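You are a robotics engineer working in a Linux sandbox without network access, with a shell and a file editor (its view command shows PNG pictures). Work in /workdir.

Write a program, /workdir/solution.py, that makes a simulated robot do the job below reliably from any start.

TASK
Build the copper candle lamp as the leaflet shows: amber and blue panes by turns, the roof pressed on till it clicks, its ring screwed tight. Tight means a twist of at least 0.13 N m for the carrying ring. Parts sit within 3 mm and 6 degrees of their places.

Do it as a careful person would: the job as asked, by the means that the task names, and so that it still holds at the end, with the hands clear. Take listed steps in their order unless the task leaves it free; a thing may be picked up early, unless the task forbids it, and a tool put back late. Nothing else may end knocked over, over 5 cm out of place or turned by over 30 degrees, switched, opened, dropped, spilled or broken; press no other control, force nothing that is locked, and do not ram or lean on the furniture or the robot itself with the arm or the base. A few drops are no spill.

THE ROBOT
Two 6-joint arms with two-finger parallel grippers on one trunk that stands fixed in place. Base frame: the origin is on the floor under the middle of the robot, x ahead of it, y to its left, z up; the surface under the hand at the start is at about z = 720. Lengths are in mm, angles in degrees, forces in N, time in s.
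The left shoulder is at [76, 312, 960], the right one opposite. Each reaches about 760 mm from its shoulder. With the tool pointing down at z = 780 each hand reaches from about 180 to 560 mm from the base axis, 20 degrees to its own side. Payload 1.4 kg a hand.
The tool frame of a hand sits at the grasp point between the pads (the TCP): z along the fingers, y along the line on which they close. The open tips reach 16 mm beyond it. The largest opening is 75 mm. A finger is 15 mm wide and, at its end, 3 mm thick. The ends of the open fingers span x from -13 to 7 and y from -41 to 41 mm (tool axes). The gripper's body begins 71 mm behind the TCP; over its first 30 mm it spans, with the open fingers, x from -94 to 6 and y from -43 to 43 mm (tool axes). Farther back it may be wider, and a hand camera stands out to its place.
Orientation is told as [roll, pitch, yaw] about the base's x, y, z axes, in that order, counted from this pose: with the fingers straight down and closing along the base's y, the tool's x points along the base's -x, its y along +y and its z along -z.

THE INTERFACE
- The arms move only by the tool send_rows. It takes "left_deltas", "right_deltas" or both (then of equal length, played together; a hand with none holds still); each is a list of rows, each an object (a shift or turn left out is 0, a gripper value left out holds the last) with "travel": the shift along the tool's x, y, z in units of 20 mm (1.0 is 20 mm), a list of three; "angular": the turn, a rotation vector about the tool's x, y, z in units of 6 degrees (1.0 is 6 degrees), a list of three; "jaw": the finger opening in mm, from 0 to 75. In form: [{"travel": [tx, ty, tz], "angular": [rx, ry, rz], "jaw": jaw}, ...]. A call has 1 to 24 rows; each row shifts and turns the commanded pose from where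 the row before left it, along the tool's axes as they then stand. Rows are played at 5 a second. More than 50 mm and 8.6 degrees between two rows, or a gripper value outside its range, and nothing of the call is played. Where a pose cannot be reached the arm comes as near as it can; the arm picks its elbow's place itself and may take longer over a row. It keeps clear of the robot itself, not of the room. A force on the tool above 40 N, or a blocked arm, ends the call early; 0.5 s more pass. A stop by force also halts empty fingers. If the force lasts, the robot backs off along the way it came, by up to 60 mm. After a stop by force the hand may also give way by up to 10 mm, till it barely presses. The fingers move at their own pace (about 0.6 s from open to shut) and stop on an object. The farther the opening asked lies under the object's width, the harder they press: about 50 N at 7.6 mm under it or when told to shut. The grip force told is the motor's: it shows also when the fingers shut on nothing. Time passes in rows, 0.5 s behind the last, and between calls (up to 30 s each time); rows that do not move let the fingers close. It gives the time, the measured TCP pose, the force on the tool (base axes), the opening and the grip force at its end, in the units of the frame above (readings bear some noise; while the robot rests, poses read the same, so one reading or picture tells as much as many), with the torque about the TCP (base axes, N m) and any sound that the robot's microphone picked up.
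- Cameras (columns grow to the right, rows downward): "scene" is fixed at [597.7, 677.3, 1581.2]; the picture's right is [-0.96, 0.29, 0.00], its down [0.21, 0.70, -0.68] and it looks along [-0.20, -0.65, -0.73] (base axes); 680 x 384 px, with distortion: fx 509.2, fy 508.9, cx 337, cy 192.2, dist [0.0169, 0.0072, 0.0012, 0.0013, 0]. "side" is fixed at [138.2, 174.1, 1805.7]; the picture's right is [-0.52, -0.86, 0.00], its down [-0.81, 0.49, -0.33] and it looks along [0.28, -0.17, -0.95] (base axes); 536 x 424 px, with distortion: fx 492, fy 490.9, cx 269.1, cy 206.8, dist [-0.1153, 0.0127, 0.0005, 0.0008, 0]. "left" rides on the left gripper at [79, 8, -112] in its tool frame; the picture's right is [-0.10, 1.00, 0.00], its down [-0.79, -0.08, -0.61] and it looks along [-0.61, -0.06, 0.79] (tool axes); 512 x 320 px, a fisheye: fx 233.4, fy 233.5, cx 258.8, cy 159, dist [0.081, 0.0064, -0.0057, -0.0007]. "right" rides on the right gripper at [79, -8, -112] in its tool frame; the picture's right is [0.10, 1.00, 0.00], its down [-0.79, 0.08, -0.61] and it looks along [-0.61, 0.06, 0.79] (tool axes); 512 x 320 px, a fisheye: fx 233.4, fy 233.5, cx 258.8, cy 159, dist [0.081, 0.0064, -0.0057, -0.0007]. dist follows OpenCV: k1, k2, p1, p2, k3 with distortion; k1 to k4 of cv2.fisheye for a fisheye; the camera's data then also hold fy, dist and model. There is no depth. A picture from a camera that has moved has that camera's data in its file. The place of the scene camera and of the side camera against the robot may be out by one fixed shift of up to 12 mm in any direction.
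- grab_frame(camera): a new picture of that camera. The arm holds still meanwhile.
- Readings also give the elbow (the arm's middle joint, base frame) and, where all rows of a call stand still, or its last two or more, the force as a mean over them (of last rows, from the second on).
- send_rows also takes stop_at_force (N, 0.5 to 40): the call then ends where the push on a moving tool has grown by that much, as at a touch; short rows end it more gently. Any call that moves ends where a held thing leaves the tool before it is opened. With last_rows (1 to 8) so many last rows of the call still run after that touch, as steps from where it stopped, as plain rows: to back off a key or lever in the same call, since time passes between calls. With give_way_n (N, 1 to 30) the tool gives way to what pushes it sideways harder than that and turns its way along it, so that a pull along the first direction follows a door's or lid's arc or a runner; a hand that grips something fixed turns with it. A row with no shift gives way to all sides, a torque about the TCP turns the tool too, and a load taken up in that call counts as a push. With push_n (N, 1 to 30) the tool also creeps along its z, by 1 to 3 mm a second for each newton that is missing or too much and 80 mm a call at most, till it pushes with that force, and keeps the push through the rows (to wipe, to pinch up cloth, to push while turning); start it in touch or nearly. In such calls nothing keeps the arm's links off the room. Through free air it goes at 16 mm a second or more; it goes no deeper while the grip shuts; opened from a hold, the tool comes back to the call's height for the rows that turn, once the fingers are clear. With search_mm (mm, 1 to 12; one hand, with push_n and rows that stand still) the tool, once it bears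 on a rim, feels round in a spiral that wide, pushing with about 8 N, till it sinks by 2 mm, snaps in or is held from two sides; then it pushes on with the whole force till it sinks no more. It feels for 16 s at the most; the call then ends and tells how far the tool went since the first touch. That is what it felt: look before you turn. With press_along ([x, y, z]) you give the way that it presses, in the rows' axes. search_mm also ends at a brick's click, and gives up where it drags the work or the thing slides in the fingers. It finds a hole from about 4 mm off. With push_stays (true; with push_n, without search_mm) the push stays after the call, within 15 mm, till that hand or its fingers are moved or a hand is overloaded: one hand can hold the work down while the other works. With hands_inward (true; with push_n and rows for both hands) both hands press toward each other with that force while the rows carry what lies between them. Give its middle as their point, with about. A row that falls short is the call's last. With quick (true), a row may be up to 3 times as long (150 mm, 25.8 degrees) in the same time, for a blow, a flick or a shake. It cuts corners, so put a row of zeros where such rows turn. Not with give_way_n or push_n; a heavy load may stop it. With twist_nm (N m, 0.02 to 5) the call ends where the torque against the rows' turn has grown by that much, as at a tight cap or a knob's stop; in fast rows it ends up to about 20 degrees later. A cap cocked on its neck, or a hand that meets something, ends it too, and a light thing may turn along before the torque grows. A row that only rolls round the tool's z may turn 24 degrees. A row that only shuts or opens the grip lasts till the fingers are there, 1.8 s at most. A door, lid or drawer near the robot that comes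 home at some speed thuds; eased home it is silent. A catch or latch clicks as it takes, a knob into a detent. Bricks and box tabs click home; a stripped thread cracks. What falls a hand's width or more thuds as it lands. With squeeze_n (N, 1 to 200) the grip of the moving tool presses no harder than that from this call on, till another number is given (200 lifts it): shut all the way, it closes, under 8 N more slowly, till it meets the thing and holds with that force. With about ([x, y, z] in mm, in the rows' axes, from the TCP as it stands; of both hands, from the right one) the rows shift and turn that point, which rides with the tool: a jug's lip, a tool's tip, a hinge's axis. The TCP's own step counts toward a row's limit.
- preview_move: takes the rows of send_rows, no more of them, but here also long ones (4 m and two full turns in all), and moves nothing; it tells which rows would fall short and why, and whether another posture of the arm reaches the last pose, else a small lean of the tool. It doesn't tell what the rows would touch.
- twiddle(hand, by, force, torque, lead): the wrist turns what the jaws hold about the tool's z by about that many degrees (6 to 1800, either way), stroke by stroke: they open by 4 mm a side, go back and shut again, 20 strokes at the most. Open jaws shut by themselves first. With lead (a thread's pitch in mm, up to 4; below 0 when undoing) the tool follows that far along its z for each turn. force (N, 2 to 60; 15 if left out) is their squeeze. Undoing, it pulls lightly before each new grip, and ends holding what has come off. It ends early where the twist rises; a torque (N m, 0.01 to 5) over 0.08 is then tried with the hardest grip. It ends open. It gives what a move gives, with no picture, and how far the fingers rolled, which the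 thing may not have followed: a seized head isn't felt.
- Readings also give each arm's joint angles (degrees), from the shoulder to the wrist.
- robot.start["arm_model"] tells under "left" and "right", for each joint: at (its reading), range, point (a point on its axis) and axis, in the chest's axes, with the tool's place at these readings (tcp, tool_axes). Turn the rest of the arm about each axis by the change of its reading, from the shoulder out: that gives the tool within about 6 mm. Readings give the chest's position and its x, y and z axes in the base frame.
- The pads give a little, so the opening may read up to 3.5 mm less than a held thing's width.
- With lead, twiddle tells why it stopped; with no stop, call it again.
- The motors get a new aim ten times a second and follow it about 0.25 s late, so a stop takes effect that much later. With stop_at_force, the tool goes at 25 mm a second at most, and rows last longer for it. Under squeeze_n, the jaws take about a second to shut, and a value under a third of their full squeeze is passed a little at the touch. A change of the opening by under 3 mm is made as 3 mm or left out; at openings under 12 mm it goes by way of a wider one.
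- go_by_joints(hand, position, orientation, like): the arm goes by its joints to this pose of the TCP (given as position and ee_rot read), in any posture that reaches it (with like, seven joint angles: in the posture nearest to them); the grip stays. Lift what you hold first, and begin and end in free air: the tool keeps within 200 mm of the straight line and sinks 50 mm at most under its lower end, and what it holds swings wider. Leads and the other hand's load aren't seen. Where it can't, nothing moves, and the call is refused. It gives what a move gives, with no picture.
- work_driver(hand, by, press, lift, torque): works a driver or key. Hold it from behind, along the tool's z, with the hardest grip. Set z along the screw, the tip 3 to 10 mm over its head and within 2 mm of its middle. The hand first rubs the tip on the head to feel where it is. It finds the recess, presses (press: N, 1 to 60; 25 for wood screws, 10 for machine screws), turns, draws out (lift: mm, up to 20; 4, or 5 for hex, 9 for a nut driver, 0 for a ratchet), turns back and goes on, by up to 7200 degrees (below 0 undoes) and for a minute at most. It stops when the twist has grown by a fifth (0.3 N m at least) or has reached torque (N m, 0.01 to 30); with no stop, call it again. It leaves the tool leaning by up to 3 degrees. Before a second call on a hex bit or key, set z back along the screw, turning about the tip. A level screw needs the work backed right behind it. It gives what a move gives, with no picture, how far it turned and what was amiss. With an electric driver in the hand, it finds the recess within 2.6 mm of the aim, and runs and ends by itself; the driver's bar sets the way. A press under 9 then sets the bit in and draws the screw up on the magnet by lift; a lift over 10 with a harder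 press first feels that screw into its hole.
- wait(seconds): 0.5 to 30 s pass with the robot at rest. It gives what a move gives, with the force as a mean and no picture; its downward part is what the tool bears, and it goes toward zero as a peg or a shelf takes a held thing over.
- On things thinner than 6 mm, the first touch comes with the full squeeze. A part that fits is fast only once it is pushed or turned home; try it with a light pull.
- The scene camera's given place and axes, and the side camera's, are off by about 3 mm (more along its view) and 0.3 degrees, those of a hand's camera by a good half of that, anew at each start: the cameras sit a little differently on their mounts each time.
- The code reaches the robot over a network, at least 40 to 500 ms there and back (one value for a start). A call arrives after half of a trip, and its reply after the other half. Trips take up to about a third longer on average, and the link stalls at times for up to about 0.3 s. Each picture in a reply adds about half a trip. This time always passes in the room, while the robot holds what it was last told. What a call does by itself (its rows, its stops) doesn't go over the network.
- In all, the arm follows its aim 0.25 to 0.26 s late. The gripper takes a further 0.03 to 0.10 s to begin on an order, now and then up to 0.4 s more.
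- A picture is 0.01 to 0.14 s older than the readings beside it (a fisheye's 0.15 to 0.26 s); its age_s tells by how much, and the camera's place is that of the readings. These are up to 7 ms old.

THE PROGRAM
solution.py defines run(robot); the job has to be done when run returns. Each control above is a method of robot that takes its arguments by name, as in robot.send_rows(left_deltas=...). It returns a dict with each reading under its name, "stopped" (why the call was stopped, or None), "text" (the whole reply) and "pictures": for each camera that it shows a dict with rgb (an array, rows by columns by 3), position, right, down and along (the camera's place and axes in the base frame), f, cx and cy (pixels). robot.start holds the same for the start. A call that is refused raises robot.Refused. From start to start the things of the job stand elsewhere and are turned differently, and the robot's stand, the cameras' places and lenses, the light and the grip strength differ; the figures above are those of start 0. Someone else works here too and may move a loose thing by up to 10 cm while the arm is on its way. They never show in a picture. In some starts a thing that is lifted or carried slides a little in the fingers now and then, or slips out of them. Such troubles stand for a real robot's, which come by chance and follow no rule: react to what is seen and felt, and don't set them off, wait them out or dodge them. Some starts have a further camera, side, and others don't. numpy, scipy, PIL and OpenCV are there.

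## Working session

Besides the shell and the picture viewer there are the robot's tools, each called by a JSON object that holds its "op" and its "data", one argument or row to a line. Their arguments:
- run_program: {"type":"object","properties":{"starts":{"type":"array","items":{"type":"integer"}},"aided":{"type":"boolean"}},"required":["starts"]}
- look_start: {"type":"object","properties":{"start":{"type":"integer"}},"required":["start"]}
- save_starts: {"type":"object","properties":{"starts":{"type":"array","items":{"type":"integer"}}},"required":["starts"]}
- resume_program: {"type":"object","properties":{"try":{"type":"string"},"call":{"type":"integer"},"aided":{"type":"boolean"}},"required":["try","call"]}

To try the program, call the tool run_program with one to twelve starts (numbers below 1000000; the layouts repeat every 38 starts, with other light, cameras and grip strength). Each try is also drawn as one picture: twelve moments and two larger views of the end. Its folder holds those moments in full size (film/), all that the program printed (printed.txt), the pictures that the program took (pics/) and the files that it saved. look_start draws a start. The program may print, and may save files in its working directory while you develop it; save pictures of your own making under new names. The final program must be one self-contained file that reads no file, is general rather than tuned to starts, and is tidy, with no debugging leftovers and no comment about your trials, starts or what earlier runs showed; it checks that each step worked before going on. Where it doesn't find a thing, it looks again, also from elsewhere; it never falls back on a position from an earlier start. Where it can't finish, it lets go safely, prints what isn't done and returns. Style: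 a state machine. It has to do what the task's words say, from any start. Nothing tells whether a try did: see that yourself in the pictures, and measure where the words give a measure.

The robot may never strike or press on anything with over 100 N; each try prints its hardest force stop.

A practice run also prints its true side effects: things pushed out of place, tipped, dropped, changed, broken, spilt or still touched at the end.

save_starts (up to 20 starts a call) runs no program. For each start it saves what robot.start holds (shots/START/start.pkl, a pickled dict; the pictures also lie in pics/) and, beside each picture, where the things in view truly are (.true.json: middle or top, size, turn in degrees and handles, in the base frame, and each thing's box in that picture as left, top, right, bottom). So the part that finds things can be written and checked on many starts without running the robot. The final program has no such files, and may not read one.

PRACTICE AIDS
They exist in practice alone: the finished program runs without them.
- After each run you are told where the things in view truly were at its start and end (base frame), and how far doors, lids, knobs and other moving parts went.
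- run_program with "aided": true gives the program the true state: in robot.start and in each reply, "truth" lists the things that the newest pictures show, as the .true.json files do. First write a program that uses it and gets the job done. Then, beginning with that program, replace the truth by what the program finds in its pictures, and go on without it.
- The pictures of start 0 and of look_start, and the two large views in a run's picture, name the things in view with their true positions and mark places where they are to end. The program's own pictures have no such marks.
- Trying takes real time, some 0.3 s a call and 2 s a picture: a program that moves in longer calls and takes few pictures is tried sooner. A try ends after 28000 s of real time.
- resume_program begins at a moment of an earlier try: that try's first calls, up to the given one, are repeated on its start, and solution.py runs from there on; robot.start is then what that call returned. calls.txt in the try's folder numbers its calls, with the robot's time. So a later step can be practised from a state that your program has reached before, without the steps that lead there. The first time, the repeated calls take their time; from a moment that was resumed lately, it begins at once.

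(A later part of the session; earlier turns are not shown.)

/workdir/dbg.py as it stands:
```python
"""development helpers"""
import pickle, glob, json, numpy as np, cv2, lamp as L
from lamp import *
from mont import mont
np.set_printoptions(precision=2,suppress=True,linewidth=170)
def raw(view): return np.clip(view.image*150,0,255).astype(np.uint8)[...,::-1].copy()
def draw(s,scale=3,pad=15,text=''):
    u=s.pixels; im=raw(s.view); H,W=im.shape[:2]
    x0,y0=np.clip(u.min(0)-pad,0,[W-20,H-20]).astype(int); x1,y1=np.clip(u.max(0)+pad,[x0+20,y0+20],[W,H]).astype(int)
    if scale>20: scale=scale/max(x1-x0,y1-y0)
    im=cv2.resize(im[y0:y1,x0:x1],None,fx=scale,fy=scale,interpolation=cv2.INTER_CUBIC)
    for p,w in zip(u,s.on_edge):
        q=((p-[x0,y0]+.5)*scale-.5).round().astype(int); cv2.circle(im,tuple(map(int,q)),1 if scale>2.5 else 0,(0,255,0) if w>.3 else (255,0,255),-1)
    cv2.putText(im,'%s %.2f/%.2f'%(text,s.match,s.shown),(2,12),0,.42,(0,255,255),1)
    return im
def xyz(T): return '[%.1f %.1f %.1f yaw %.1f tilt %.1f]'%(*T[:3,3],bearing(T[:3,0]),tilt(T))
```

{"op": "run_program", "data": {
  "starts": [135,136,137,138,139,140,141,142,143,144,146,165]
}}

```text
start 135: the program ran to its end; ended at 466 s after 340 calls; force stops 0; side effects: none; picture: runs/059_start135/film.png
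truly, at the start (base frame, mm): copper frame middle [527.0, -32.0, 780.0], turned -95.0 degrees; candle holder middle [387.0, -136.0, 743.0], turned -72.0 degrees; short candle middle [401.0, 58.0, 750.0], turned 53.0 degrees; amber pane middle [478.0, 244.0, 777.0], turned -93.0 degrees; blue pane middle [474.0, 158.0, 777.0], turned -93.0 degrees; amber pane middle [524.0, 155.0, 777.0], turned -93.0 degrees; blue pane middle [528.0, 241.0, 777.0], turned -93.0 degrees; amber pane middle [578.0, 239.0, 777.0], turned -93.0 degrees; blue pane middle [574.0, 153.0, 777.0], turned -93.0 degrees; copper roof middle [561.0, -250.0, 765.0], turned -88.0 degrees; carrying ring middle [438.0, -254.0, 728.0], turned 16.0 degrees; button peg middle [440.0, 440.0, 748.0], turned 180.0 degrees; drilled stile middle [390.0, 700.0, 738.0], turned -90.0 degrees; button peg middle [490.0, 440.0, 748.0], turned 180.0 degrees; cedar rail middle [545.0, 440.0, 801.0], turned -90.0 degrees; plain stile middle [465.0, 700.0, 738.0], turned -90.0 degrees
truly, at the end (base frame, mm): copper frame middle [376.0, 41.0, 780.0], turned -70.0 degrees; candle holder middle [376.0, 41.0, 756.0], turned -18.0 degrees; short candle middle [376.0, 41.0, 791.0], turned 84.0 degrees; amber pane middle [325.0, 22.0, 789.0], turned -70.0 degrees; blue pane middle [366.0, -12.0, 789.0], turned 170.0 degrees; amber pane middle [385.0, 94.0, 789.0], turned 170.0 degrees; blue pane middle [426.0, 59.0, 789.0], turned -70.0 degrees; amber pane middle [417.0, 6.0, 789.0], turned -130.0 degrees; blue pane middle [334.0, 76.0, 789.0], turned -130.0 degrees; copper roof middle [564.0, -324.0, 765.0], turned -89.0 degrees; carrying ring middle [438.0, -254.0, 728.0], turned 16.0 degrees; button peg middle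 [440.0, 440.0, 748.0], turned 180.0 degrees; button peg middle [490.0, 440.0, 748.0], turned 180.0 degrees; cedar rail middle [545.0, 440.0, 801.0], turned -90.0 degrees; rail rack middle [525.0, 440.0, 733.0], turned -90.0 degrees; cedar rail middle [605.0, 440.0, 801.0], turned -90.0 degrees
Setback: the roof is not where it was
Setback: no hand can put the roof in
Setback: no hand can put the roof in
Setback: no hand can put the roof in
Setback: no hand can put the roof in
Setback: no hand can put the roof in
Setback: no hand can put the roof in
Not done: the roof is not put in; the ring is not put in; the ring is not screwed tight

start 136: the program ran to its end; ended at 946 s after 587 calls; force stops 0; side effects: none; picture: runs/059_start136/film.png
truly, at the start (base frame, mm): copper frame middle [484.0, -9.0, 780.0], turned 63.0 degrees; candle holder middle [397.0, -363.0, 743.0], turned -129.0 degrees; short candle middle [344.0, 102.0, 750.0], turned -116.0 degrees; amber pane middle [445.0, 253.0, 777.0], turned -90.0 degrees; blue pane middle [444.0, 167.0, 777.0], turned -90.0 degrees; amber pane middle [494.0, 167.0, 777.0], turned -90.0 degrees; blue pane middle [495.0, 253.0, 777.0], turned -90.0 degrees; amber pane middle [545.0, 253.0, 777.0], turned -90.0 degrees; blue pane middle [544.0, 167.0, 777.0], turned -90.0 degrees; copper roof middle [501.0, -210.0, 765.0], turned -89.0 degrees; carrying ring middle [317.0, -238.0, 728.0], turned 142.0 degrees; button peg middle [390.0, 490.0, 748.0], turned 180.0 degrees; button peg middle [440.0, 490.0, 748.0], turned 180.0 degrees; cedar rail middle [495.0, 490.0, 801.0], turned -90.0 degrees; rail rack middle [475.0, 490.0, 733.0], turned -90.0 degrees; cedar rail middle [555.0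, 490.0, 801.0], turned -90.0 degrees
truly, at the end (base frame, mm): copper frame middle [374.0, 38.0, 780.0], turned 31.0 degrees; candle holder middle [374.0, 39.0, 756.0], turned -129.0 degrees; short candle middle [374.0, 38.0, 791.0], turned -145.0 degrees; amber pane middle [320.0, 37.0, 789.0], turned -89.0 degrees; blue pane middle [346.0, 84.0, 789.0], turned -149.0 degrees; amber pane middle [399.0, 85.0, 789.0], turned 151.0 degrees; blue pane middle [428.0, 39.0, 789.0], turned -89.0 degrees; amber pane middle [402.0, -8.0, 789.0], turned -149.0 degrees; blue pane middle [348.0, -9.0, 789.0], turned 151.0 degrees; copper roof middle [374.0, 38.0, 877.0], turned -89.0 degrees; carrying ring middle [374.0, 38.0, 940.0], turned 150.0 degrees; button peg middle [390.0, 490.0, 748.0], turned 180.0 degrees; cedar rail middle [495.0, 490.0, 801.0], turned -90.0 degrees; button peg middle [440.0, 490.0, 748.0], turned 180.0 degrees; cedar rail middle [555.0, 490.0, 801.0], turned -90.0 degrees; rail rack middle [475.0, 490.0, 733.0], turned -90.0 degrees
The lamp is built.

start 137: the program ran to its end; ended at 1012 s after 547 calls; force stops 0; side effects: none; picture: runs/059_start137/film.png
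truly, at the start (base frame, mm): copper frame middle [468.0, -20.0, 780.0], turned -178.0 degrees; candle holder middle [546.0, -158.0, 743.0], turned -4.0 degrees; short candle middle [347.0, -50.0, 750.0], turned 102.0 degrees; amber pane middle [390.0, 231.0, 777.0], turned -104.0 degrees; blue pane middle [369.0, 148.0, 777.0], turned -104.0 degrees; amber pane middle [417.0, 135.0, 777.0], turned -104.0 degrees; blue pane middle [438.0, 219.0, 777.0], turned -104.0 degrees; amber pane middle [487.0, 207.0, 777.0], turned -104.0 degrees; blue pane middle [466.0, 123.0, 777.0], turned -104.0 degrees; copper roof middle [512.0, -279.0, 765.0], turned -94.0 degrees; carrying ring middle [332.0, -152.0, 728.0], turned -100.0 degrees; pane rack middle [428.0, 177.0, 732.0], turned -104.0 degrees; button peg middle [390.0, 440.0, 748.0], turned 180.0 degrees; cedar rail middle [495.0, 440.0, 801.0], turned -90.0 degrees; button peg middle [440.0, 440.0, 748.0], turned 180.0 degrees; rail rack middle [475.0, 440.0, 733.0], turned -90.0 degrees
truly, at the end (base frame, mm): copper frame middle [337.0, 10.0, 780.0], turned 150.0 degrees; candle holder middle [336.0, 10.0, 756.0], turned -21.0 degrees; short candle middle [336.0, 10.0, 791.0], turned 83.0 degrees; amber pane middle [282.0, 9.0, 789.0], turned -90.0 degrees; blue pane middle [309.0, 57.0, 789.0], turned -150.0 degrees; amber pane middle [364.0, -36.0, 789.0], turned -150.0 degrees; blue pane middle [390.0, 10.0, 789.0], turned -90.0 degrees; amber pane middle [363.0, 57.0, 789.0], turned -30.0 degrees; blue pane middle [309.0, -37.0, 789.0], turned 150.0 degrees; copper roof middle [337.0, 10.0, 877.0], turned -90.0 degrees; carrying ring middle [337.0, 10.0, 940.0], turned -30.0 degrees; button peg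 middle [390.0, 440.0, 748.0], turned 180.0 degrees; cedar rail middle [495.0, 440.0, 801.0], turned -90.0 degrees; button peg middle [440.0, 440.0, 748.0], turned 180.0 degrees; rail rack middle [475.0, 440.0, 733.0], turned -90.0 degrees; cedar rail middle [555.0, 440.0, 801.0], turned -90.0 degrees
Setback: the amber pane 1 does not show as it was held
The lamp is built.

start 138: the program ran to its end; ended at 801 s after 519 calls; force stops 0; side effects: none; picture: runs/059_start138/film.png
truly, at the start (base frame, mm): copper frame middle [421.0, -50.0, 780.0], turned -131.0 degrees; candle holder middle [488.0, -284.0, 743.0], turned 18.0 degrees; short candle middle [390.0, 109.0, 750.0], turned -58.0 degrees; amber pane middle [473.0, 227.0, 777.0], turned -95.0 degrees; blue pane middle [466.0, 141.0, 777.0], turned -95.0 degrees; amber pane middle [516.0, 137.0, 777.0], turned -95.0 degrees; blue pane middle [523.0, 223.0, 777.0], turned -95.0 degrees; amber pane middle [573.0, 219.0, 777.0], turned -95.0 degrees; blue pane middle [566.0, 133.0, 777.0], turned -95.0 degrees; copper roof middle [628.0, -280.0, 765.0], turned 88.0 degrees; carrying ring middle [493.0, -388.0, 728.0], turned -61.0 degrees; pane rack middle [520.0, 180.0, 732.0], turned -95.0 degrees; button peg middle [440.0, 440.0, 748.0], turned 180.0 degrees; button peg middle [490.0, 440.0, 748.0], turned 180.0 degrees; cedar rail middle [545.0, 440.0, 801.0], turned -90.0 degrees; rail rack middle [525.0, 440.0, 733.0], turned -90.0 degrees
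truly, at the end (base frame, mm): copper frame middle [384.0, 23.0, 780.0], turned -149.0 degrees; candle holder middle [384.0, 23.0, 756.0], turned 17.0 degrees; short candle middle [384.0, 23.0, 791.0], turned -59.0 degrees; amber pane middle [330.0, 22.0, 789.0], turned -89.0 degrees; blue pane middle [358.0, -24.0, 789.0], turned 151.0 degrees; amber pane middle [410.0, 71.0, 789.0], turned 151.0 degrees; blue pane middle [438.0, 25.0, 789.0], turned -89.0 degrees; amber pane middle [412.0, -23.0, 789.0], turned -149.0 degrees; blue pane middle [356.0, 69.0, 789.0], turned -148.0 degrees; copper roof middle [384.0, 23.0, 877.0], turned 91.0 degrees; carrying ring middle [384.0, 23.0, 940.0], turned -29.0 degrees; button peg middle [440.0, 440.0, 748.0], turned 180.0 degrees; button peg middle [490.0, 440.0, 748.0], turned 180.0 degrees; cedar rail middle [545.0, 440.0, 801.0], turned -90.0 degrees; rail rack middle [525.0, 440.0, 733.0], turned -90.0 degrees; cedar rail middle [605.0, 440.0, 801.0], turned -90.0 degrees
The lamp is built.

start 139: the program ran to its end; ended at 972 s after 585 calls; force stops 0; side effects: none; picture: runs/059_start139/film.png
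truly, at the start (base frame, mm): copper frame middle [455.0, 48.0, 780.0], turned 24.0 degrees; candle holder middle [602.0, -49.0, 743.0], turned -127.0 degrees; short candle middle [299.0, 228.0, 750.0], turned -161.0 degrees; amber pane middle [420.0, 375.0, 777.0], turned -104.0 degrees; blue pane middle [400.0, 291.0, 777.0], turned -104.0 degrees; amber pane middle [449.0, 279.0, 777.0], turned -104.0 degrees; blue pane middle [469.0, 363.0, 777.0], turned -104.0 degrees; amber pane middle [518.0, 351.0, 777.0], turned -104.0 degrees; blue pane middle [497.0, 267.0, 777.0], turned -104.0 degrees; copper roof middle [544.0, -236.0, 765.0], turned 5.0 degrees; carrying ring middle [390.0, -175.0, 728.0], turned 1.0 degrees; pane rack middle [459.0, 321.0, 732.0], turned -104.0 degrees; button peg middle [390.0, 590.0, 748.0], turned 180.0 degrees; cedar rail middle [495.0, 590.0, 801.0], turned -90.0 degrees; button peg middle [440.0, 590.0, 748.0], turned 180.0 degrees; cedar rail middle [555.0, 590.0, 801.0], turned -90.0 degrees
truly, at the end (base frame, mm): copper frame middle [385.0, 77.0, 780.0], turned -18.0 degrees; candle holder middle [385.0, 78.0, 756.0], turned -162.0 degrees; short candle middle [385.0, 78.0, 791.0], turned -158.0 degrees; amber pane middle [348.0, 117.0, 789.0], turned -137.0 degrees; blue pane middle [401.0, 129.0, 789.0], turned 163.0 degrees; amber pane middle [438.0, 89.0, 789.0], turned -77.0 degrees; blue pane middle [422.0, 38.0, 789.0], turned -137.0 degrees; amber pane middle [369.0, 26.0, 789.0], turned 163.0 degrees; blue pane middle [333.0, 65.0, 789.0], turned -77.0 degrees; copper roof middle [385.0, 77.0, 877.0], turned 42.0 degrees; carrying ring middle [385.0, 77.0, 940.0], turned -18.0 degrees; pane rack middle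 [459.0, 321.0, 732.0], turned -104.0 degrees; button peg middle [390.0, 590.0, 748.0], turned 180.0 degrees; cedar rail middle [495.0, 590.0, 801.0], turned -90.0 degrees; button peg middle [440.0, 590.0, 748.0], turned 180.0 degrees; rail rack middle [475.0, 590.0, 733.0], turned -90.0 degrees
The lamp is built.

start 140: the program ran to its end; ended at 762 s after 561 calls; force stops 0; side effects: none; picture: runs/059_start140/film.png
truly, at the start (base frame, mm): copper frame middle [506.0, 14.0, 780.0], turned -84.0 degrees; candle holder middle [321.0, -2.0, 743.0], turned -9.0 degrees; short candle middle [320.0, 118.0, 750.0], turned -141.0 degrees; amber pane middle [462.0, 277.0, 777.0], turned -109.0 degrees; blue pane middle [433.0, 196.0, 777.0], turned -109.0 degrees; amber pane middle [481.0, 179.0, 777.0], turned -109.0 degrees; blue pane middle [509.0, 260.0, 777.0], turned -109.0 degrees; amber pane middle [556.0, 244.0, 777.0], turned -109.0 degrees; blue pane middle [528.0, 163.0, 777.0], turned -109.0 degrees; copper roof middle [477.0, -313.0, 765.0], turned 157.0 degrees; carrying ring middle [484.0, -126.0, 728.0], turned 177.0 degrees; pane rack middle [495.0, 220.0, 732.0], turned -109.0 degrees; button peg middle [390.0, 490.0, 748.0], turned 180.0 degrees; cedar rail middle [495.0, 490.0, 801.0], turned -90.0 degrees; button peg middle [440.0, 490.0, 748.0], turned 180.0 degrees; rail rack middle [475.0, 490.0, 733.0], turned -90.0 degrees
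truly, at the end (base frame, mm): copper frame middle [372.0, 73.0, 780.0], turned -88.0 degrees; candle holder middle [372.0, 73.0, 756.0], turned -61.0 degrees; short candle middle [373.0, 73.0, 791.0], turned 166.0 degrees; amber pane middle [344.0, 119.0, 789.0], turned -148.0 degrees; blue pane middle [398.0, 121.0, 789.0], turned 152.0 degrees; amber pane middle [347.0, 25.0, 789.0], turned 152.0 degrees; blue pane middle [401.0, 27.0, 789.0], turned -148.0 degrees; amber pane middle [426.0, 75.0, 789.0], turned -88.0 degrees; blue pane middle [318.0, 71.0, 789.0], turned -88.0 degrees; copper roof middle [372.0, 73.0, 877.0], turned -148.0 degrees; carrying ring middle [372.0, 73.0, 940.0], turned 62.0 degrees; cedar rail middle [495.0, 490.0, 801.0], turned -90.0 degrees; rail rack middle [475.0, 490.0, 733.0], turned -90.0 degrees; cedar rail middle [555.0, 490.0, 801.0], turned -90.0 degrees; pane rack middle [495.0, 220.0, 732.0], turned -109.0 degrees
Setback: the holder is not where it was
The lamp is built.

start 141: the program ran to its end; ended at 858 s after 521 calls; force stops 0; side effects: none; picture: runs/059_start141/film.png
truly, at the start (base frame, mm): copper frame middle [486.0, 77.0, 780.0], turned 1.0 degrees; candle holder middle [390.0, -161.0, 743.0], turned 160.0 degrees; short candle middle [358.0, 219.0, 750.0], turned 76.0 degrees; amber pane middle [470.0, 321.0, 777.0], turned -89.0 degrees; blue pane middle [472.0, 235.0, 777.0], turned -89.0 degrees; amber pane middle [522.0, 236.0, 777.0], turned -89.0 degrees; blue pane middle [520.0, 322.0, 777.0], turned -89.0 degrees; amber pane middle [570.0, 323.0, 777.0], turned -89.0 degrees; blue pane middle [572.0, 237.0, 777.0], turned -89.0 degrees; copper roof middle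 [514.0, -211.0, 765.0], turned -95.0 degrees; carrying ring middle [452.0, -64.0, 728.0], turned -48.0 degrees; button peg middle [390.0, 540.0, 748.0], turned 180.0 degrees; button peg middle [440.0, 540.0, 748.0], turned 180.0 degrees; cedar rail middle [495.0, 540.0, 801.0], turned -90.0 degrees; rail rack middle [475.0, 540.0, 733.0], turned -90.0 degrees; drilled stile middle [340.0, 800.0, 738.0], turned -90.0 degrees
truly, at the end (base frame, mm): copper frame middle [408.0, 63.0, 780.0], turned -12.0 degrees; candle holder middle [407.0, 63.0, 756.0], turned 165.0 degrees; short candle middle [407.0, 63.0, 791.0], turned 39.0 degrees; amber pane middle [356.0, 46.0, 789.0], turned -72.0 degrees; blue pane middle [367.0, 99.0, 789.0], turned -132.0 degrees; amber pane middle [448.0, 27.0, 789.0], turned -132.0 degrees; blue pane middle [459.0, 80.0, 789.0], turned -72.0 degrees; amber pane middle [418.0, 116.0, 789.0], turned 168.0 degrees; blue pane middle [396.0, 10.0, 789.0], turned 168.0 degrees; copper roof middle [408.0, 63.0, 877.0], turned -12.0 degrees; carrying ring middle [408.0, 63.0, 940.0], turned -64.0 degrees; button peg middle [390.0, 540.0, 748.0], turned 180.0 degrees; cedar rail middle [495.0, 540.0, 801.0], turned -90.0 degrees; button peg middle [440.0, 540.0, 748.0], turned 180.0 degrees; rail rack middle [475.0, 540.0, 733.0], turned -90.0 degrees; pane rack middle [521.0, 279.0, 732.0], turned -89.0 degrees
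The lamp is built.

start 142: the program ran to its end; ended at 865 s after 570 calls; force stops 0; side effects: none; picture: runs/059_start142/film.png
truly, at the start (base frame, mm): copper frame middle [431.0, -26.0, 780.0], turned -134.0 degrees; candle holder middle [359.0, -195.0, 743.0], turned -33.0 degrees; short candle middle [505.0, 132.0, 750.0], turned 18.0 degrees; amber pane middle [412.0, 357.0, 777.0], turned -118.0 degrees; blue pane middle [371.0, 282.0, 777.0], turned -118.0 degrees; amber pane middle [415.0, 258.0, 777.0], turned -118.0 degrees; blue pane middle [456.0, 334.0, 777.0], turned -118.0 degrees; amber pane middle [500.0, 310.0, 777.0], turned -118.0 degrees; blue pane middle [459.0, 234.0, 777.0], turned -118.0 degrees; copper roof middle [668.0, -203.0, 765.0], turned 97.0 degrees; carrying ring middle [444.0, -214.0, 728.0], turned 43.0 degrees; button peg middle [440.0, 540.0, 748.0], turned 180.0 degrees; button peg middle [490.0, 540.0, 748.0], turned 180.0 degrees; cedar rail middle [545.0, 540.0, 801.0], turned -90.0 degrees; pane rack middle [436.0, 296.0, 732.0], turned -118.0 degrees; rail rack middle [525.0, 540.0, 733.0], turned -90.0 degrees
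truly, at the end (base frame, mm): copper frame middle [386.0, 54.0, 780.0], turned -138.0 degrees; candle holder middle [386.0, 54.0, 756.0], turned -3.0 degrees; short candle middle [386.0, 54.0, 791.0], turned 0.0 degrees; blue pane middle [370.0, 3.0, 789.0], turned 162.0 degrees; amber pane middle [333.0, 44.0, 789.0], turned -78.0 degrees; blue pane middle [350.0, 95.0, 789.0], turned -138.0 degrees; amber pane middle [403.0, 106.0, 789.0], turned 162.0 degrees; blue pane middle [439.0, 66.0, 789.0], turned -78.0 degrees; copper roof middle [386.0, 54.0, 877.0], turned 161.0 degrees; carrying ring middle [386.0, 54.0, 940.0], turned -29.0 degrees; pane rack middle [436.0, 296.0, 732.0], turned -118.0 degrees; button peg middle [440.0, 540.0, 748.0], turned 180.0 degrees; button peg middle [490.0, 540.0, 748.0], turned 180.0 degrees; cedar rail middle [545.0, 540.0, 801.0], turned -90.0 degrees; rail rack middle [525.0, 540.0, 733.0], turned -90.0 degrees; cedar rail middle [605.0, 540.0, 801.0], turned -90.0 degrees
Setback: the roof is not where it was
The lamp is built.

start 143: the program ran to its end; ended at 936 s after 562 calls; force stops 0; side effects: none; picture: runs/059_start143/film.png
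truly, at the start (base frame, mm): copper frame middle [449.0, -63.0, 780.0], turned -179.0 degrees; candle holder middle [387.0, 59.0, 743.0], turned -130.0 degrees; short candle middle [417.0, 206.0, 750.0], turned 125.0 degrees; amber pane middle [482.0, 222.0, 777.0], turned -97.0 degrees; blue pane middle [473.0, 137.0, 777.0], turned -97.0 degrees; amber pane middle [522.0, 131.0, 777.0], turned -97.0 degrees; blue pane middle [532.0, 217.0, 777.0], turned -97.0 degrees; amber pane middle [582.0, 211.0, 777.0], turned -97.0 degrees; blue pane middle [572.0, 125.0, 777.0], turned -97.0 degrees; copper roof middle [571.0, -239.0, 765.0], turned -85.0 degrees; carrying ring middle [413.0, -191.0, 728.0], turned -169.0 degrees; button peg middle [440.0, 490.0, 748.0], turned 180.0 degrees; button peg middle [490.0, 490.0, 748.0], turned 180.0 degrees; cedar rail middle [545.0, 490.0, 801.0], turned -90.0 degrees; rail rack middle [525.0, 490.0, 733.0], turned -90.0 degrees; drilled stile middle [390.0, 750.0, 738.0], turned -90.0 degrees
truly, at the end (base frame, mm): copper frame middle [385.0, 31.0, 780.0], turned 153.0 degrees; candle holder middle [385.0, 31.0, 756.0], turned -161.0 degrees; short candle middle [385.0, 31.0, 791.0], turned 78.0 degrees; amber pane middle [360.0, -18.0, 789.0], turned 153.0 degrees; blue pane middle [409.0, 79.0, 789.0], turned 153.0 degrees; amber pane middle [355.0, 76.0, 789.0], turned -147.0 degrees; blue pane middle [330.0, 27.0, 789.0], turned -87.0 degrees; amber pane middle [439.0, 33.0, 789.0], turned -87.0 degrees; blue pane middle [415.0, -15.0, 789.0], turned -147.0 degrees; copper roof middle [385.0, 31.0, 877.0], turned -87.0 degrees; carrying ring middle [385.0, 31.0, 940.0], turned 152.0 degrees; button peg middle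 [440.0, 490.0, 748.0], turned 180.0 degrees; button peg middle [490.0, 490.0, 748.0], turned 180.0 degrees; cedar rail middle [545.0, 490.0, 801.0], turned -90.0 degrees; rail rack middle [525.0, 490.0, 733.0], turned -90.0 degrees; cedar rail middle [605.0, 490.0, 801.0], turned -90.0 degrees
The lamp is built.

start 144: the program ran to its end; ended at 860 s after 573 calls; force stops 0; side effects: none; picture: runs/059_start144/film.png
truly, at the start (base frame, mm): copper frame middle [548.0, 29.0, 780.0], turned -113.0 degrees; candle holder middle [389.0, -70.0, 743.0], turned 152.0 degrees; short candle middle [353.0, 48.0, 750.0], turned -158.0 degrees; amber pane middle [415.0, 278.0, 777.0], turned -85.0 degrees; blue pane middle [423.0, 192.0, 777.0], turned -85.0 degrees; amber pane middle [472.0, 197.0, 777.0], turned -85.0 degrees; blue pane middle [465.0, 282.0, 777.0], turned -85.0 degrees; amber pane middle [514.0, 287.0, 777.0], turned -85.0 degrees; blue pane middle [522.0, 201.0, 777.0], turned -85.0 degrees; copper roof middle [544.0, -182.0, 765.0], turned -91.0 degrees; carrying ring middle [422.0, -157.0, 728.0], turned 113.0 degrees; button peg middle [440.0, 540.0, 748.0], turned 180.0 degrees; button peg middle [490.0, 540.0, 748.0], turned 180.0 degrees; cedar rail middle [545.0, 540.0, 801.0], turned -90.0 degrees; rail rack middle [525.0, 540.0, 733.0], turned -90.0 degrees; pane rack middle [468.0, 240.0, 732.0], turned -85.0 degrees
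truly, at the end (base frame, mm): copper frame middle [390.0, 48.0, 780.0], turned -143.0 degrees; candle holder middle [389.0, 49.0, 756.0], turned 142.0 degrees; short candle middle [389.0, 49.0, 791.0], turned 128.0 degrees; amber pane middle [369.0, -1.0, 789.0], turned 158.0 degrees; blue pane middle [410.0, 99.0, 789.0], turned 158.0 degrees; amber pane middle [357.0, 91.0, 789.0], turned -143.0 degrees; blue pane middle [336.0, 41.0, 789.0], turned -82.0 degrees; amber pane middle [443.0, 55.0, 789.0], turned -83.0 degrees; blue pane middle [422.0, 5.0, 789.0], turned -143.0 degrees; copper roof middle [390.0, 48.0, 877.0], turned -23.0 degrees; carrying ring middle [390.0, 48.0, 940.0], turned 158.0 degrees; button peg middle [440.0, 540.0, 748.0], turned 180.0 degrees; pane rack middle [468.0, 240.0, 732.0], turned -85.0 degrees; button peg middle [490.0, 540.0, 748.0], turned 180.0 degrees; cedar rail middle [545.0, 540.0, 801.0], turned -90.0 degrees; rail rack middle [525.0, 540.0, 733.0], turned -90.0 degrees
The lamp is built.

start 146: the program ran to its end; ended at 880 s after 603 calls; force stops 0; side effects: none; picture: runs/059_start146/film.png
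truly, at the start (base frame, mm): copper frame middle [452.0, -39.0, 780.0], turned -89.0 degrees; candle holder middle [349.0, -200.0, 743.0], turned -2.0 degrees; short candle middle [385.0, 88.0, 750.0], turned -62.0 degrees; amber pane middle [432.0, 265.0, 777.0], turned -95.0 degrees; blue pane middle [424.0, 179.0, 777.0], turned -95.0 degrees; amber pane middle [474.0, 174.0, 777.0], turned -95.0 degrees; blue pane middle [482.0, 260.0, 777.0], turned -95.0 degrees; amber pane middle [532.0, 255.0, 777.0], turned -95.0 degrees; blue pane middle [524.0, 170.0, 777.0], turned -95.0 degrees; copper roof middle [504.0, -225.0, 765.0], turned -82.0 degrees; carrying ring middle [309.0, -22.0, 728.0], turned 87.0 degrees; pane rack middle [478.0, 217.0, 732.0], turned -95.0 degrees; button peg middle [390.0, 490.0, 748.0], turned 180.0 degrees; cedar rail middle [495.0, 490.0, 801.0], turned -90.0 degrees; button peg middle [440.0, 490.0, 748.0], turned 180.0 degrees; rail rack middle [475.0, 490.0, 733.0], turned -90.0 degrees
truly, at the end (base frame, mm): copper frame middle [473.0, 9.0, 780.0], turned -77.0 degrees; short candle middle [472.0, 9.0, 791.0], turned -44.0 degrees; amber pane middle [458.0, -43.0, 789.0], turned 164.0 degrees; blue pane middle [510.0, -30.0, 789.0], turned -136.0 degrees; amber pane middle [435.0, 48.0, 789.0], turned -137.0 degrees; blue pane middle [420.0, -4.0, 789.0], turned -76.0 degrees; amber pane middle [525.0, 21.0, 789.0], turned -77.0 degrees; blue pane middle [488.0, 60.0, 789.0], turned 163.0 degrees; copper roof middle [473.0, 9.0, 877.0], turned -17.0 degrees; carrying ring middle [473.0, 9.0, 940.0], turned 147.0 degrees; button peg middle [390.0, 490.0, 748.0], turned 180.0 degrees; cedar rail middle [495.0, 490.0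, 801.0], turned -90.0 degrees; button peg middle [440.0, 490.0, 748.0], turned 180.0 degrees; cedar rail middle [555.0, 490.0, 801.0], turned -90.0 degrees; rail rack middle [475.0, 490.0, 733.0], turned -90.0 degrees; pane rack middle [478.0, 217.0, 732.0], turned -95.0 degrees
The lamp is built.

start 165: the program ran to its end; ended at 1018 s after 553 calls; force stops 0; side effects: none; picture: runs/059_start165/film.png
truly, at the start (base frame, mm): copper frame middle [322.0, -3.0, 780.0], turned -118.0 degrees; candle holder middle [399.0, -228.0, 743.0], turned 95.0 degrees; short candle middle [410.0, 147.0, 750.0], turned -34.0 degrees; amber pane middle [429.0, 335.0, 777.0], turned -101.0 degrees; blue pane middle [413.0, 251.0, 777.0], turned -101.0 degrees; amber pane middle [462.0, 242.0, 777.0], turned -101.0 degrees; blue pane middle [478.0, 326.0, 777.0], turned -101.0 degrees; amber pane middle [527.0, 317.0, 777.0], turned -101.0 degrees; blue pane middle [511.0, 232.0, 777.0], turned -101.0 degrees; copper roof middle [527.0, -86.0, 765.0], turned -94.0 degrees; carrying ring middle [385.0, -146.0, 728.0], turned -77.0 degrees; pane rack middle [470.0, 284.0, 732.0], turned -101.0 degrees; button peg middle [390.0, 640.0, 748.0], turned 180.0 degrees; candle lamp leaflet middle [715.0, 176.0, 853.0], turned -90.0 degrees; button peg middle [440.0, 640.0, 748.0], turned 180.0 degrees
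truly, at the end (base frame, mm): copper frame middle [326.0, -1.0, 780.0], turned -138.0 degrees; candle holder middle [326.0, -1.0, 756.0], turned 177.0 degrees; short candle middle [326.0, -2.0, 791.0], turned -95.0 degrees; amber pane middle [379.0, 10.0, 789.0], turned -78.0 degrees; blue pane middle [273.0, -13.0, 789.0], turned -78.0 degrees; amber pane middle [309.0, -53.0, 789.0], turned 162.0 degrees; blue pane middle [362.0, -42.0, 789.0], turned -138.0 degrees; amber pane middle [290.0, 38.0, 789.0], turned -138.0 degrees; blue pane middle [342.0, 50.0, 789.0], turned 162.0 degrees; copper roof middle [326.0, -1.0, 877.0], turned -78.0 degrees; carrying ring middle [326.0, -1.0, 940.0], turned -37.0 degrees; pane rack middle [470.0, 284.0, 732.0], turned -101.0 degrees; button peg middle [390.0, 640.0, 748.0], turned 180.0 degrees; cedar rail middle [495.0, 640.0, 801.0], turned -90.0 degrees; button peg middle [440.0, 640.0, 748.0], turned 180.0 degrees; cedar rail middle [555.0, 640.0, 801.0], turned -90.0 degrees
Setback: the holder has slipped out of the fingers
Setback: the candle is not where it was
Setback: the ring is not where it was
The lamp is built.
```

View /workdir/runs/059_start135/film.png

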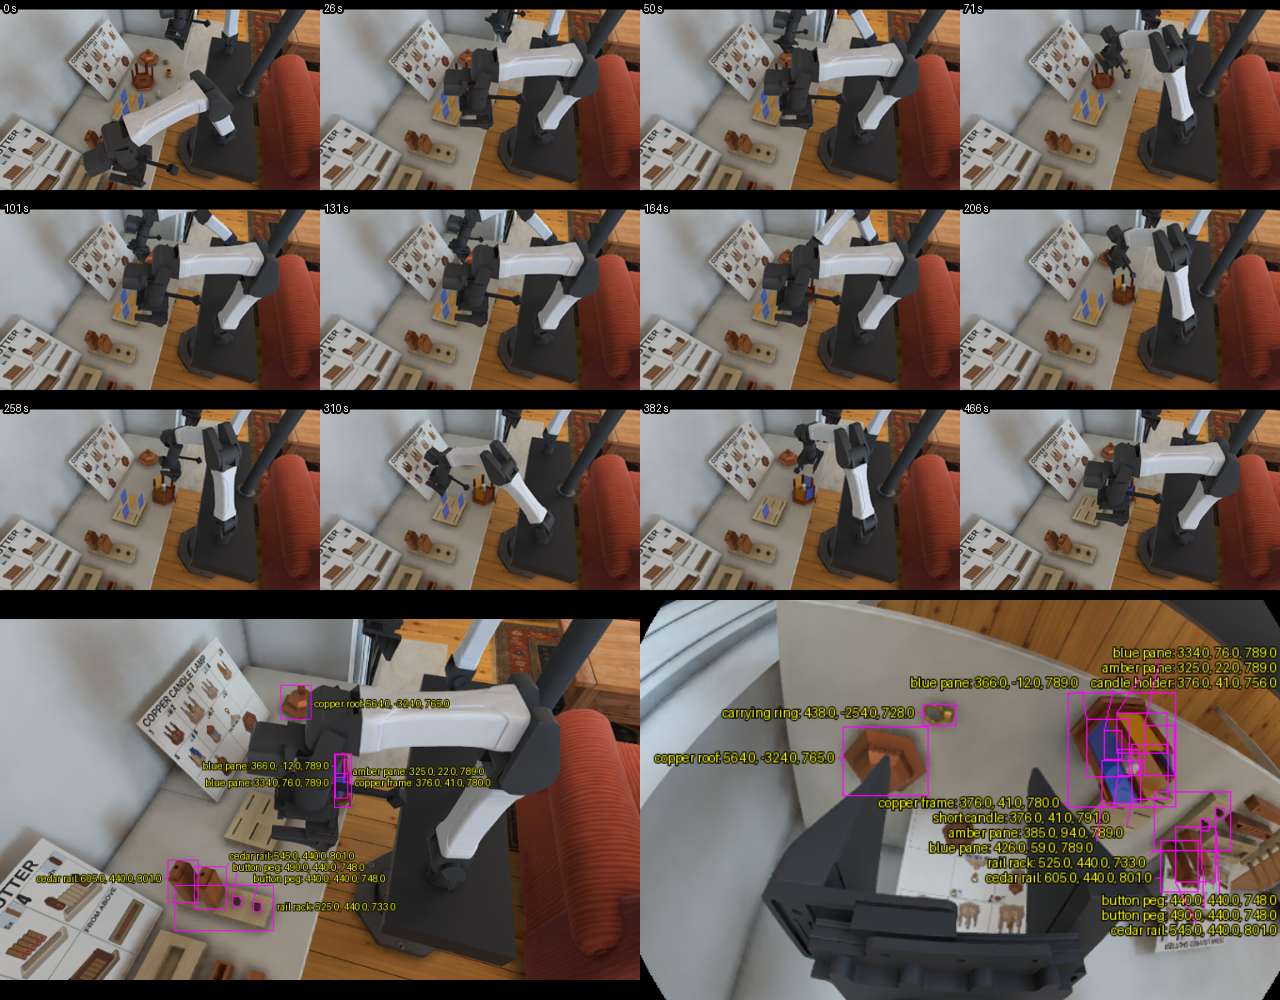

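```bash
cd /workdir; cat t51.py; ls shots | wc -l
```

```text
from sim1 import *
patch()
def setup(n):
    f=Fake(n); j=Job(f); T,front,err=truth_things(n)
    for k,v in T.items(): j.things[k]=Thing(SHAPES[k],v)
    j.things.update({p:Thing(SHAPES[p],s,j.things['rack']) for p,s in RACK_SLOTS.items()})
    j.room.front=front; j.room.top=TABLE; [j.room.add(k,v) for k,v in list(j.things.items())]
    print(n,{k:v[:2,3].round().tolist() for k,v in T.items()},'front',front,'right',j.room.right,'back',j.room.back)
    return j
if __name__=='__main__':
  for n,name in ((12,'candle'),(17,'holder')):
    j=setup(n); th=j.things[name]; h=handling_of(th)
    print('picks',[(p.arm.side,round(p.rating,2),round(bearing(-(th.pose@p.grip)[:3,0])),round(180-tilt(th.pose@p.grip))) for p in j.planner.picks(name)])
    for arm in j.arms.values():
        fs=arm.gauge(h.gape,ignore=(name,),alone=True); rows=[]
        for yaw in range(0,360,15):
            for lean in range(-40,80,10):
                tool=th.pose@grips_at((0,0,42),[yaw],[lean])[0]; tools=[tool,tool@STANDOFF,shift(z=30)@tool]
                m=arm.margin(*tools); r=min(fs(arm.joints_for(t)) for t in tools)
                rows.append((min(m,r),round(m),round(r),round(bearing(tool[:3,1])),lean))
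        print(arm.side,[r[1:] for r in sorted(rows,reverse=True)[:8]])
38
```

```bash
cd /workdir; cat sim1.py; cat sim2.py | head -40; cat lay.py
```

```text
"""whole job on a kinematic stand-in with perfect sight: tests plans and routes offline"""
import sys,time,builtins
from dbg import *
from sim0 import Fake
from lay import layout
class Refused(Exception): pass
Fake.Refused=Refused
Fake.wait=lambda s,seconds: dict(s.o)
def truth_things(n):
    D=layout(n); T={}
    def std(name):
        t=D[name][0]; return shift(*t['centre'][:2],TABLE)@turn(z=t['yaw'])
    T['frame']=std('copper frame'); T['roof']=std('copper roof'); T['holder']=std('candle holder'); T['candle']=std('short candle')
    t=D['carrying ring'][0]
    if t['tilt']>45:
        r=turn(z=t['yaw'])@RING.rests[0][0]; T['ring']=shift(*(np.array(t['centre'])-apply(r,RING.centre))[:2],TABLE)@r
    else: T['ring']=std('carrying ring')
    P={c:np.array([t['centre'][:2] for t in D[c+' pane']]) for c in ('amber','blue')}
    mid=np.vstack(list(P.values())).mean(0); best=None
    for yaw in (90,-90):
        R=shift(*mid,TABLE)@turn(z=D['blue pane'][0]['yaw']+yaw)
        e=sum(np.linalg.norm(P[k.split()[0]]-(R@s)[:2,3],axis=1).min() for k,s in RACK_SLOTS.items())
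        if best is None or e<best[0]: best=(e,R)
    T['rack']=best[1]
    front=np.min([t['centre'][:2] for t in D['button peg']],0)[0]-129 if 'button peg' in D else 300
    return T,front,best[0]
def patch():
    Arm.look=lambda a: None
    Scout.sight=lambda s,v,name,turned=0,again=False: None
    Scout.sight_held=lambda *a,**k: type('S',(),{'match':1})
    Scout.shows_seated=staticmethod(lambda *a,**k: True)
    def ros(s,v,guess,turned=0):
        p=inverse(s.things['frame'].pose)@guess; return shift(z=min(p[2,3],197))@turn(z=bearing(p[:3,0]))
    Scout.ring_on_stud=ros
    def close_on(a,h): a.jaws(h.width); return True
    Arm.close_on=close_on
    def press(a,force,rows=2,**k):
        h=HANDLING[a.held.shape]; z=(inverse(a.job.things['frame'].pose)@a.held.pose)[2,3]
        a.glide(shift(z=h.seats[0][2,3]+1-z)@a.aim)
    Arm.press=press
    pr=Worker.press_roof
    def press_roof(w,arm,grip): w.sounds.add(CLICK); L.print('press%s%.0f'%(arm.side[0].upper(),180-tilt(grip))); pr(w,arm,grip)
    Worker.press_roof=press_roof
    tr=Worker.turn_ring
    def turn_ring(w,arm,h,angle):
        tr(w,arm,h,angle); w.total=getattr(w,'total',0)+angle; return w.total>1000,w.total>1100
    Worker.turn_ring=turn_ring
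def play(n,move=None,seed=0):
    f=Fake(n); j=Job(f); T,front,err=truth_things(n); out=[]
    rng=np.random.default_rng(seed)
    def survey(s=None):
        for a in j.arms.values(): a.park()
        for k,v in T.items(): j.things[k]=Thing(SHAPES[k],v)
        j.things.update({p:Thing(SHAPES[p],s,j.things['rack']) for p,s in RACK_SLOTS.items()})
        j.room.front=front; j.room.top=TABLE; [j.room.add(k,v) for k,v in list(j.things.items())]
        if move: move(j,rng)
    j.scout.survey=survey
    L.print=lambda *a: out.append('!'+' '.join(map(str,a)))
    for nm in ('slide_frame','move_part','pick','screw'):
        def wrapper(nm=nm,g=getattr(j,nm)):
            p=j.plan
            if nm=='screw': j.n=getattr(j,'n',0)+1
            else: out.append('%s%s%s%.2f%s'%({'pick':'','slide_frame':'SLIDE:','move_part':'MOVE:'}[nm],p.name[0]+p.name[-1],p.arm.side[0].upper(),p.rating,'*' if p.meeting else ''))
            return g()
        setattr(j,nm,wrapper)
    t=time.time(); j.run()
    builtins.print(n,'err%.0f'%err if err>12 else '',' '.join(out),'strokes',getattr(j,'n',0),'rows',f.rows,'%.0fs'%(time.time()-t),flush=True)
    return j
if __name__=='__main__':
    patch()
    for n in (map(int,sys.argv[1:]) if sys.argv[1:] else range(38)): play(n)
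"""sim1 with one thing displaced, either at the start or just before it is fetched"""
from sim1 import *
patch()
def displace(j,rng,name):
    th=j.things[name]; r=np.ptp(th.shape.hull,axis=0)[:2].max()/2
    ign=[k for k,t in j.things.items() if th in (t,t.parent)]
    d=solids_gauge([(t.pose,t.shape.solids) for k,t in j.things.items() if k not in ign])
    for _ in range(300):
        a=rng.uniform(0,2*np.pi); m=rng.uniform(50,100)*np.array([np.cos(a),np.sin(a),0]); T=shift(*m)@th.pose
        pts=apply(T,th.shape.hull); pts[:,2]=TABLE+8; c=apply(T,th.shape.centre)
        if d(pts).min()>12 and d(c[None]*[1,1,0]+[0,0,TABLE+8])[0]>12 and pts[:,0].min()>j.room.front+5 and pts[:,0].max()<j.room.back and pts[:,1].min()>j.room.right+15 and c[1]<350:
            th.pose=T; L.print('moved',name,c[:2].round()); return
seed=int(sys.argv[1]); g=Job.choose
for n in map(int,sys.argv[2:]):
    rng=np.random.default_rng(seed*100+n); name=rng.choice(['frame','holder','candle','ring','roof','rack','ring','holder']); done=[]
    def choose(j):
        if not done and j.left and (name=='frame' or j.left[0]==name or name=='rack' and 'pane' in j.left[0]): done.append(1); displace(j,rng,name)
        return g(j)
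    Job.choose=choose
    play(n)
import json,glob,numpy as np
def layout(s):
    D={}
    for f in glob.glob(f'/workdir/shots/{s}/pics/*.true.json'):
        d=json.load(open(f)); d=d if isinstance(d,list) else d.get('things',d)
        for t in d:
            L=D.setdefault(t['name'],[])
            if not any(np.linalg.norm(np.subtract(t['centre'],u['centre']))<3 for u in L): L.append(t)
    return D
if __name__=='__main__':
    for s in range(38):
        D=layout(s); pg=D.get('button peg')
        g=lambda n: np.array(D[n][0]['centre'][:2]) if n in D else np.full(2,np.nan)
        if pg: p=np.min([t['centre'][:2] for t in pg],0); c=p+[-129,-959]
        else: c=np.full(2,np.nan)
        pan=np.mean([t['centre'][:2] for n in('amber pane','blue pane') for t in D.get(n,[])],0)
        f=lambda v:'%4.0f,%4.0f'%tuple(v)
        print('%2d'%s,'corner',f(c),'| F',f(g('copper frame')),'H',f(g('candle holder')),'C',f(g('short candle')),'Rf',f(g('copper roof')),'Rg',f(g('carrying ring')),'%4.0f'%(D['carrying ring'][0]['yaw'] if 'carrying ring' in D else np.nan),'P',f(pan),'%4.0f'%D['blue pane'][0]['yaw'])
```

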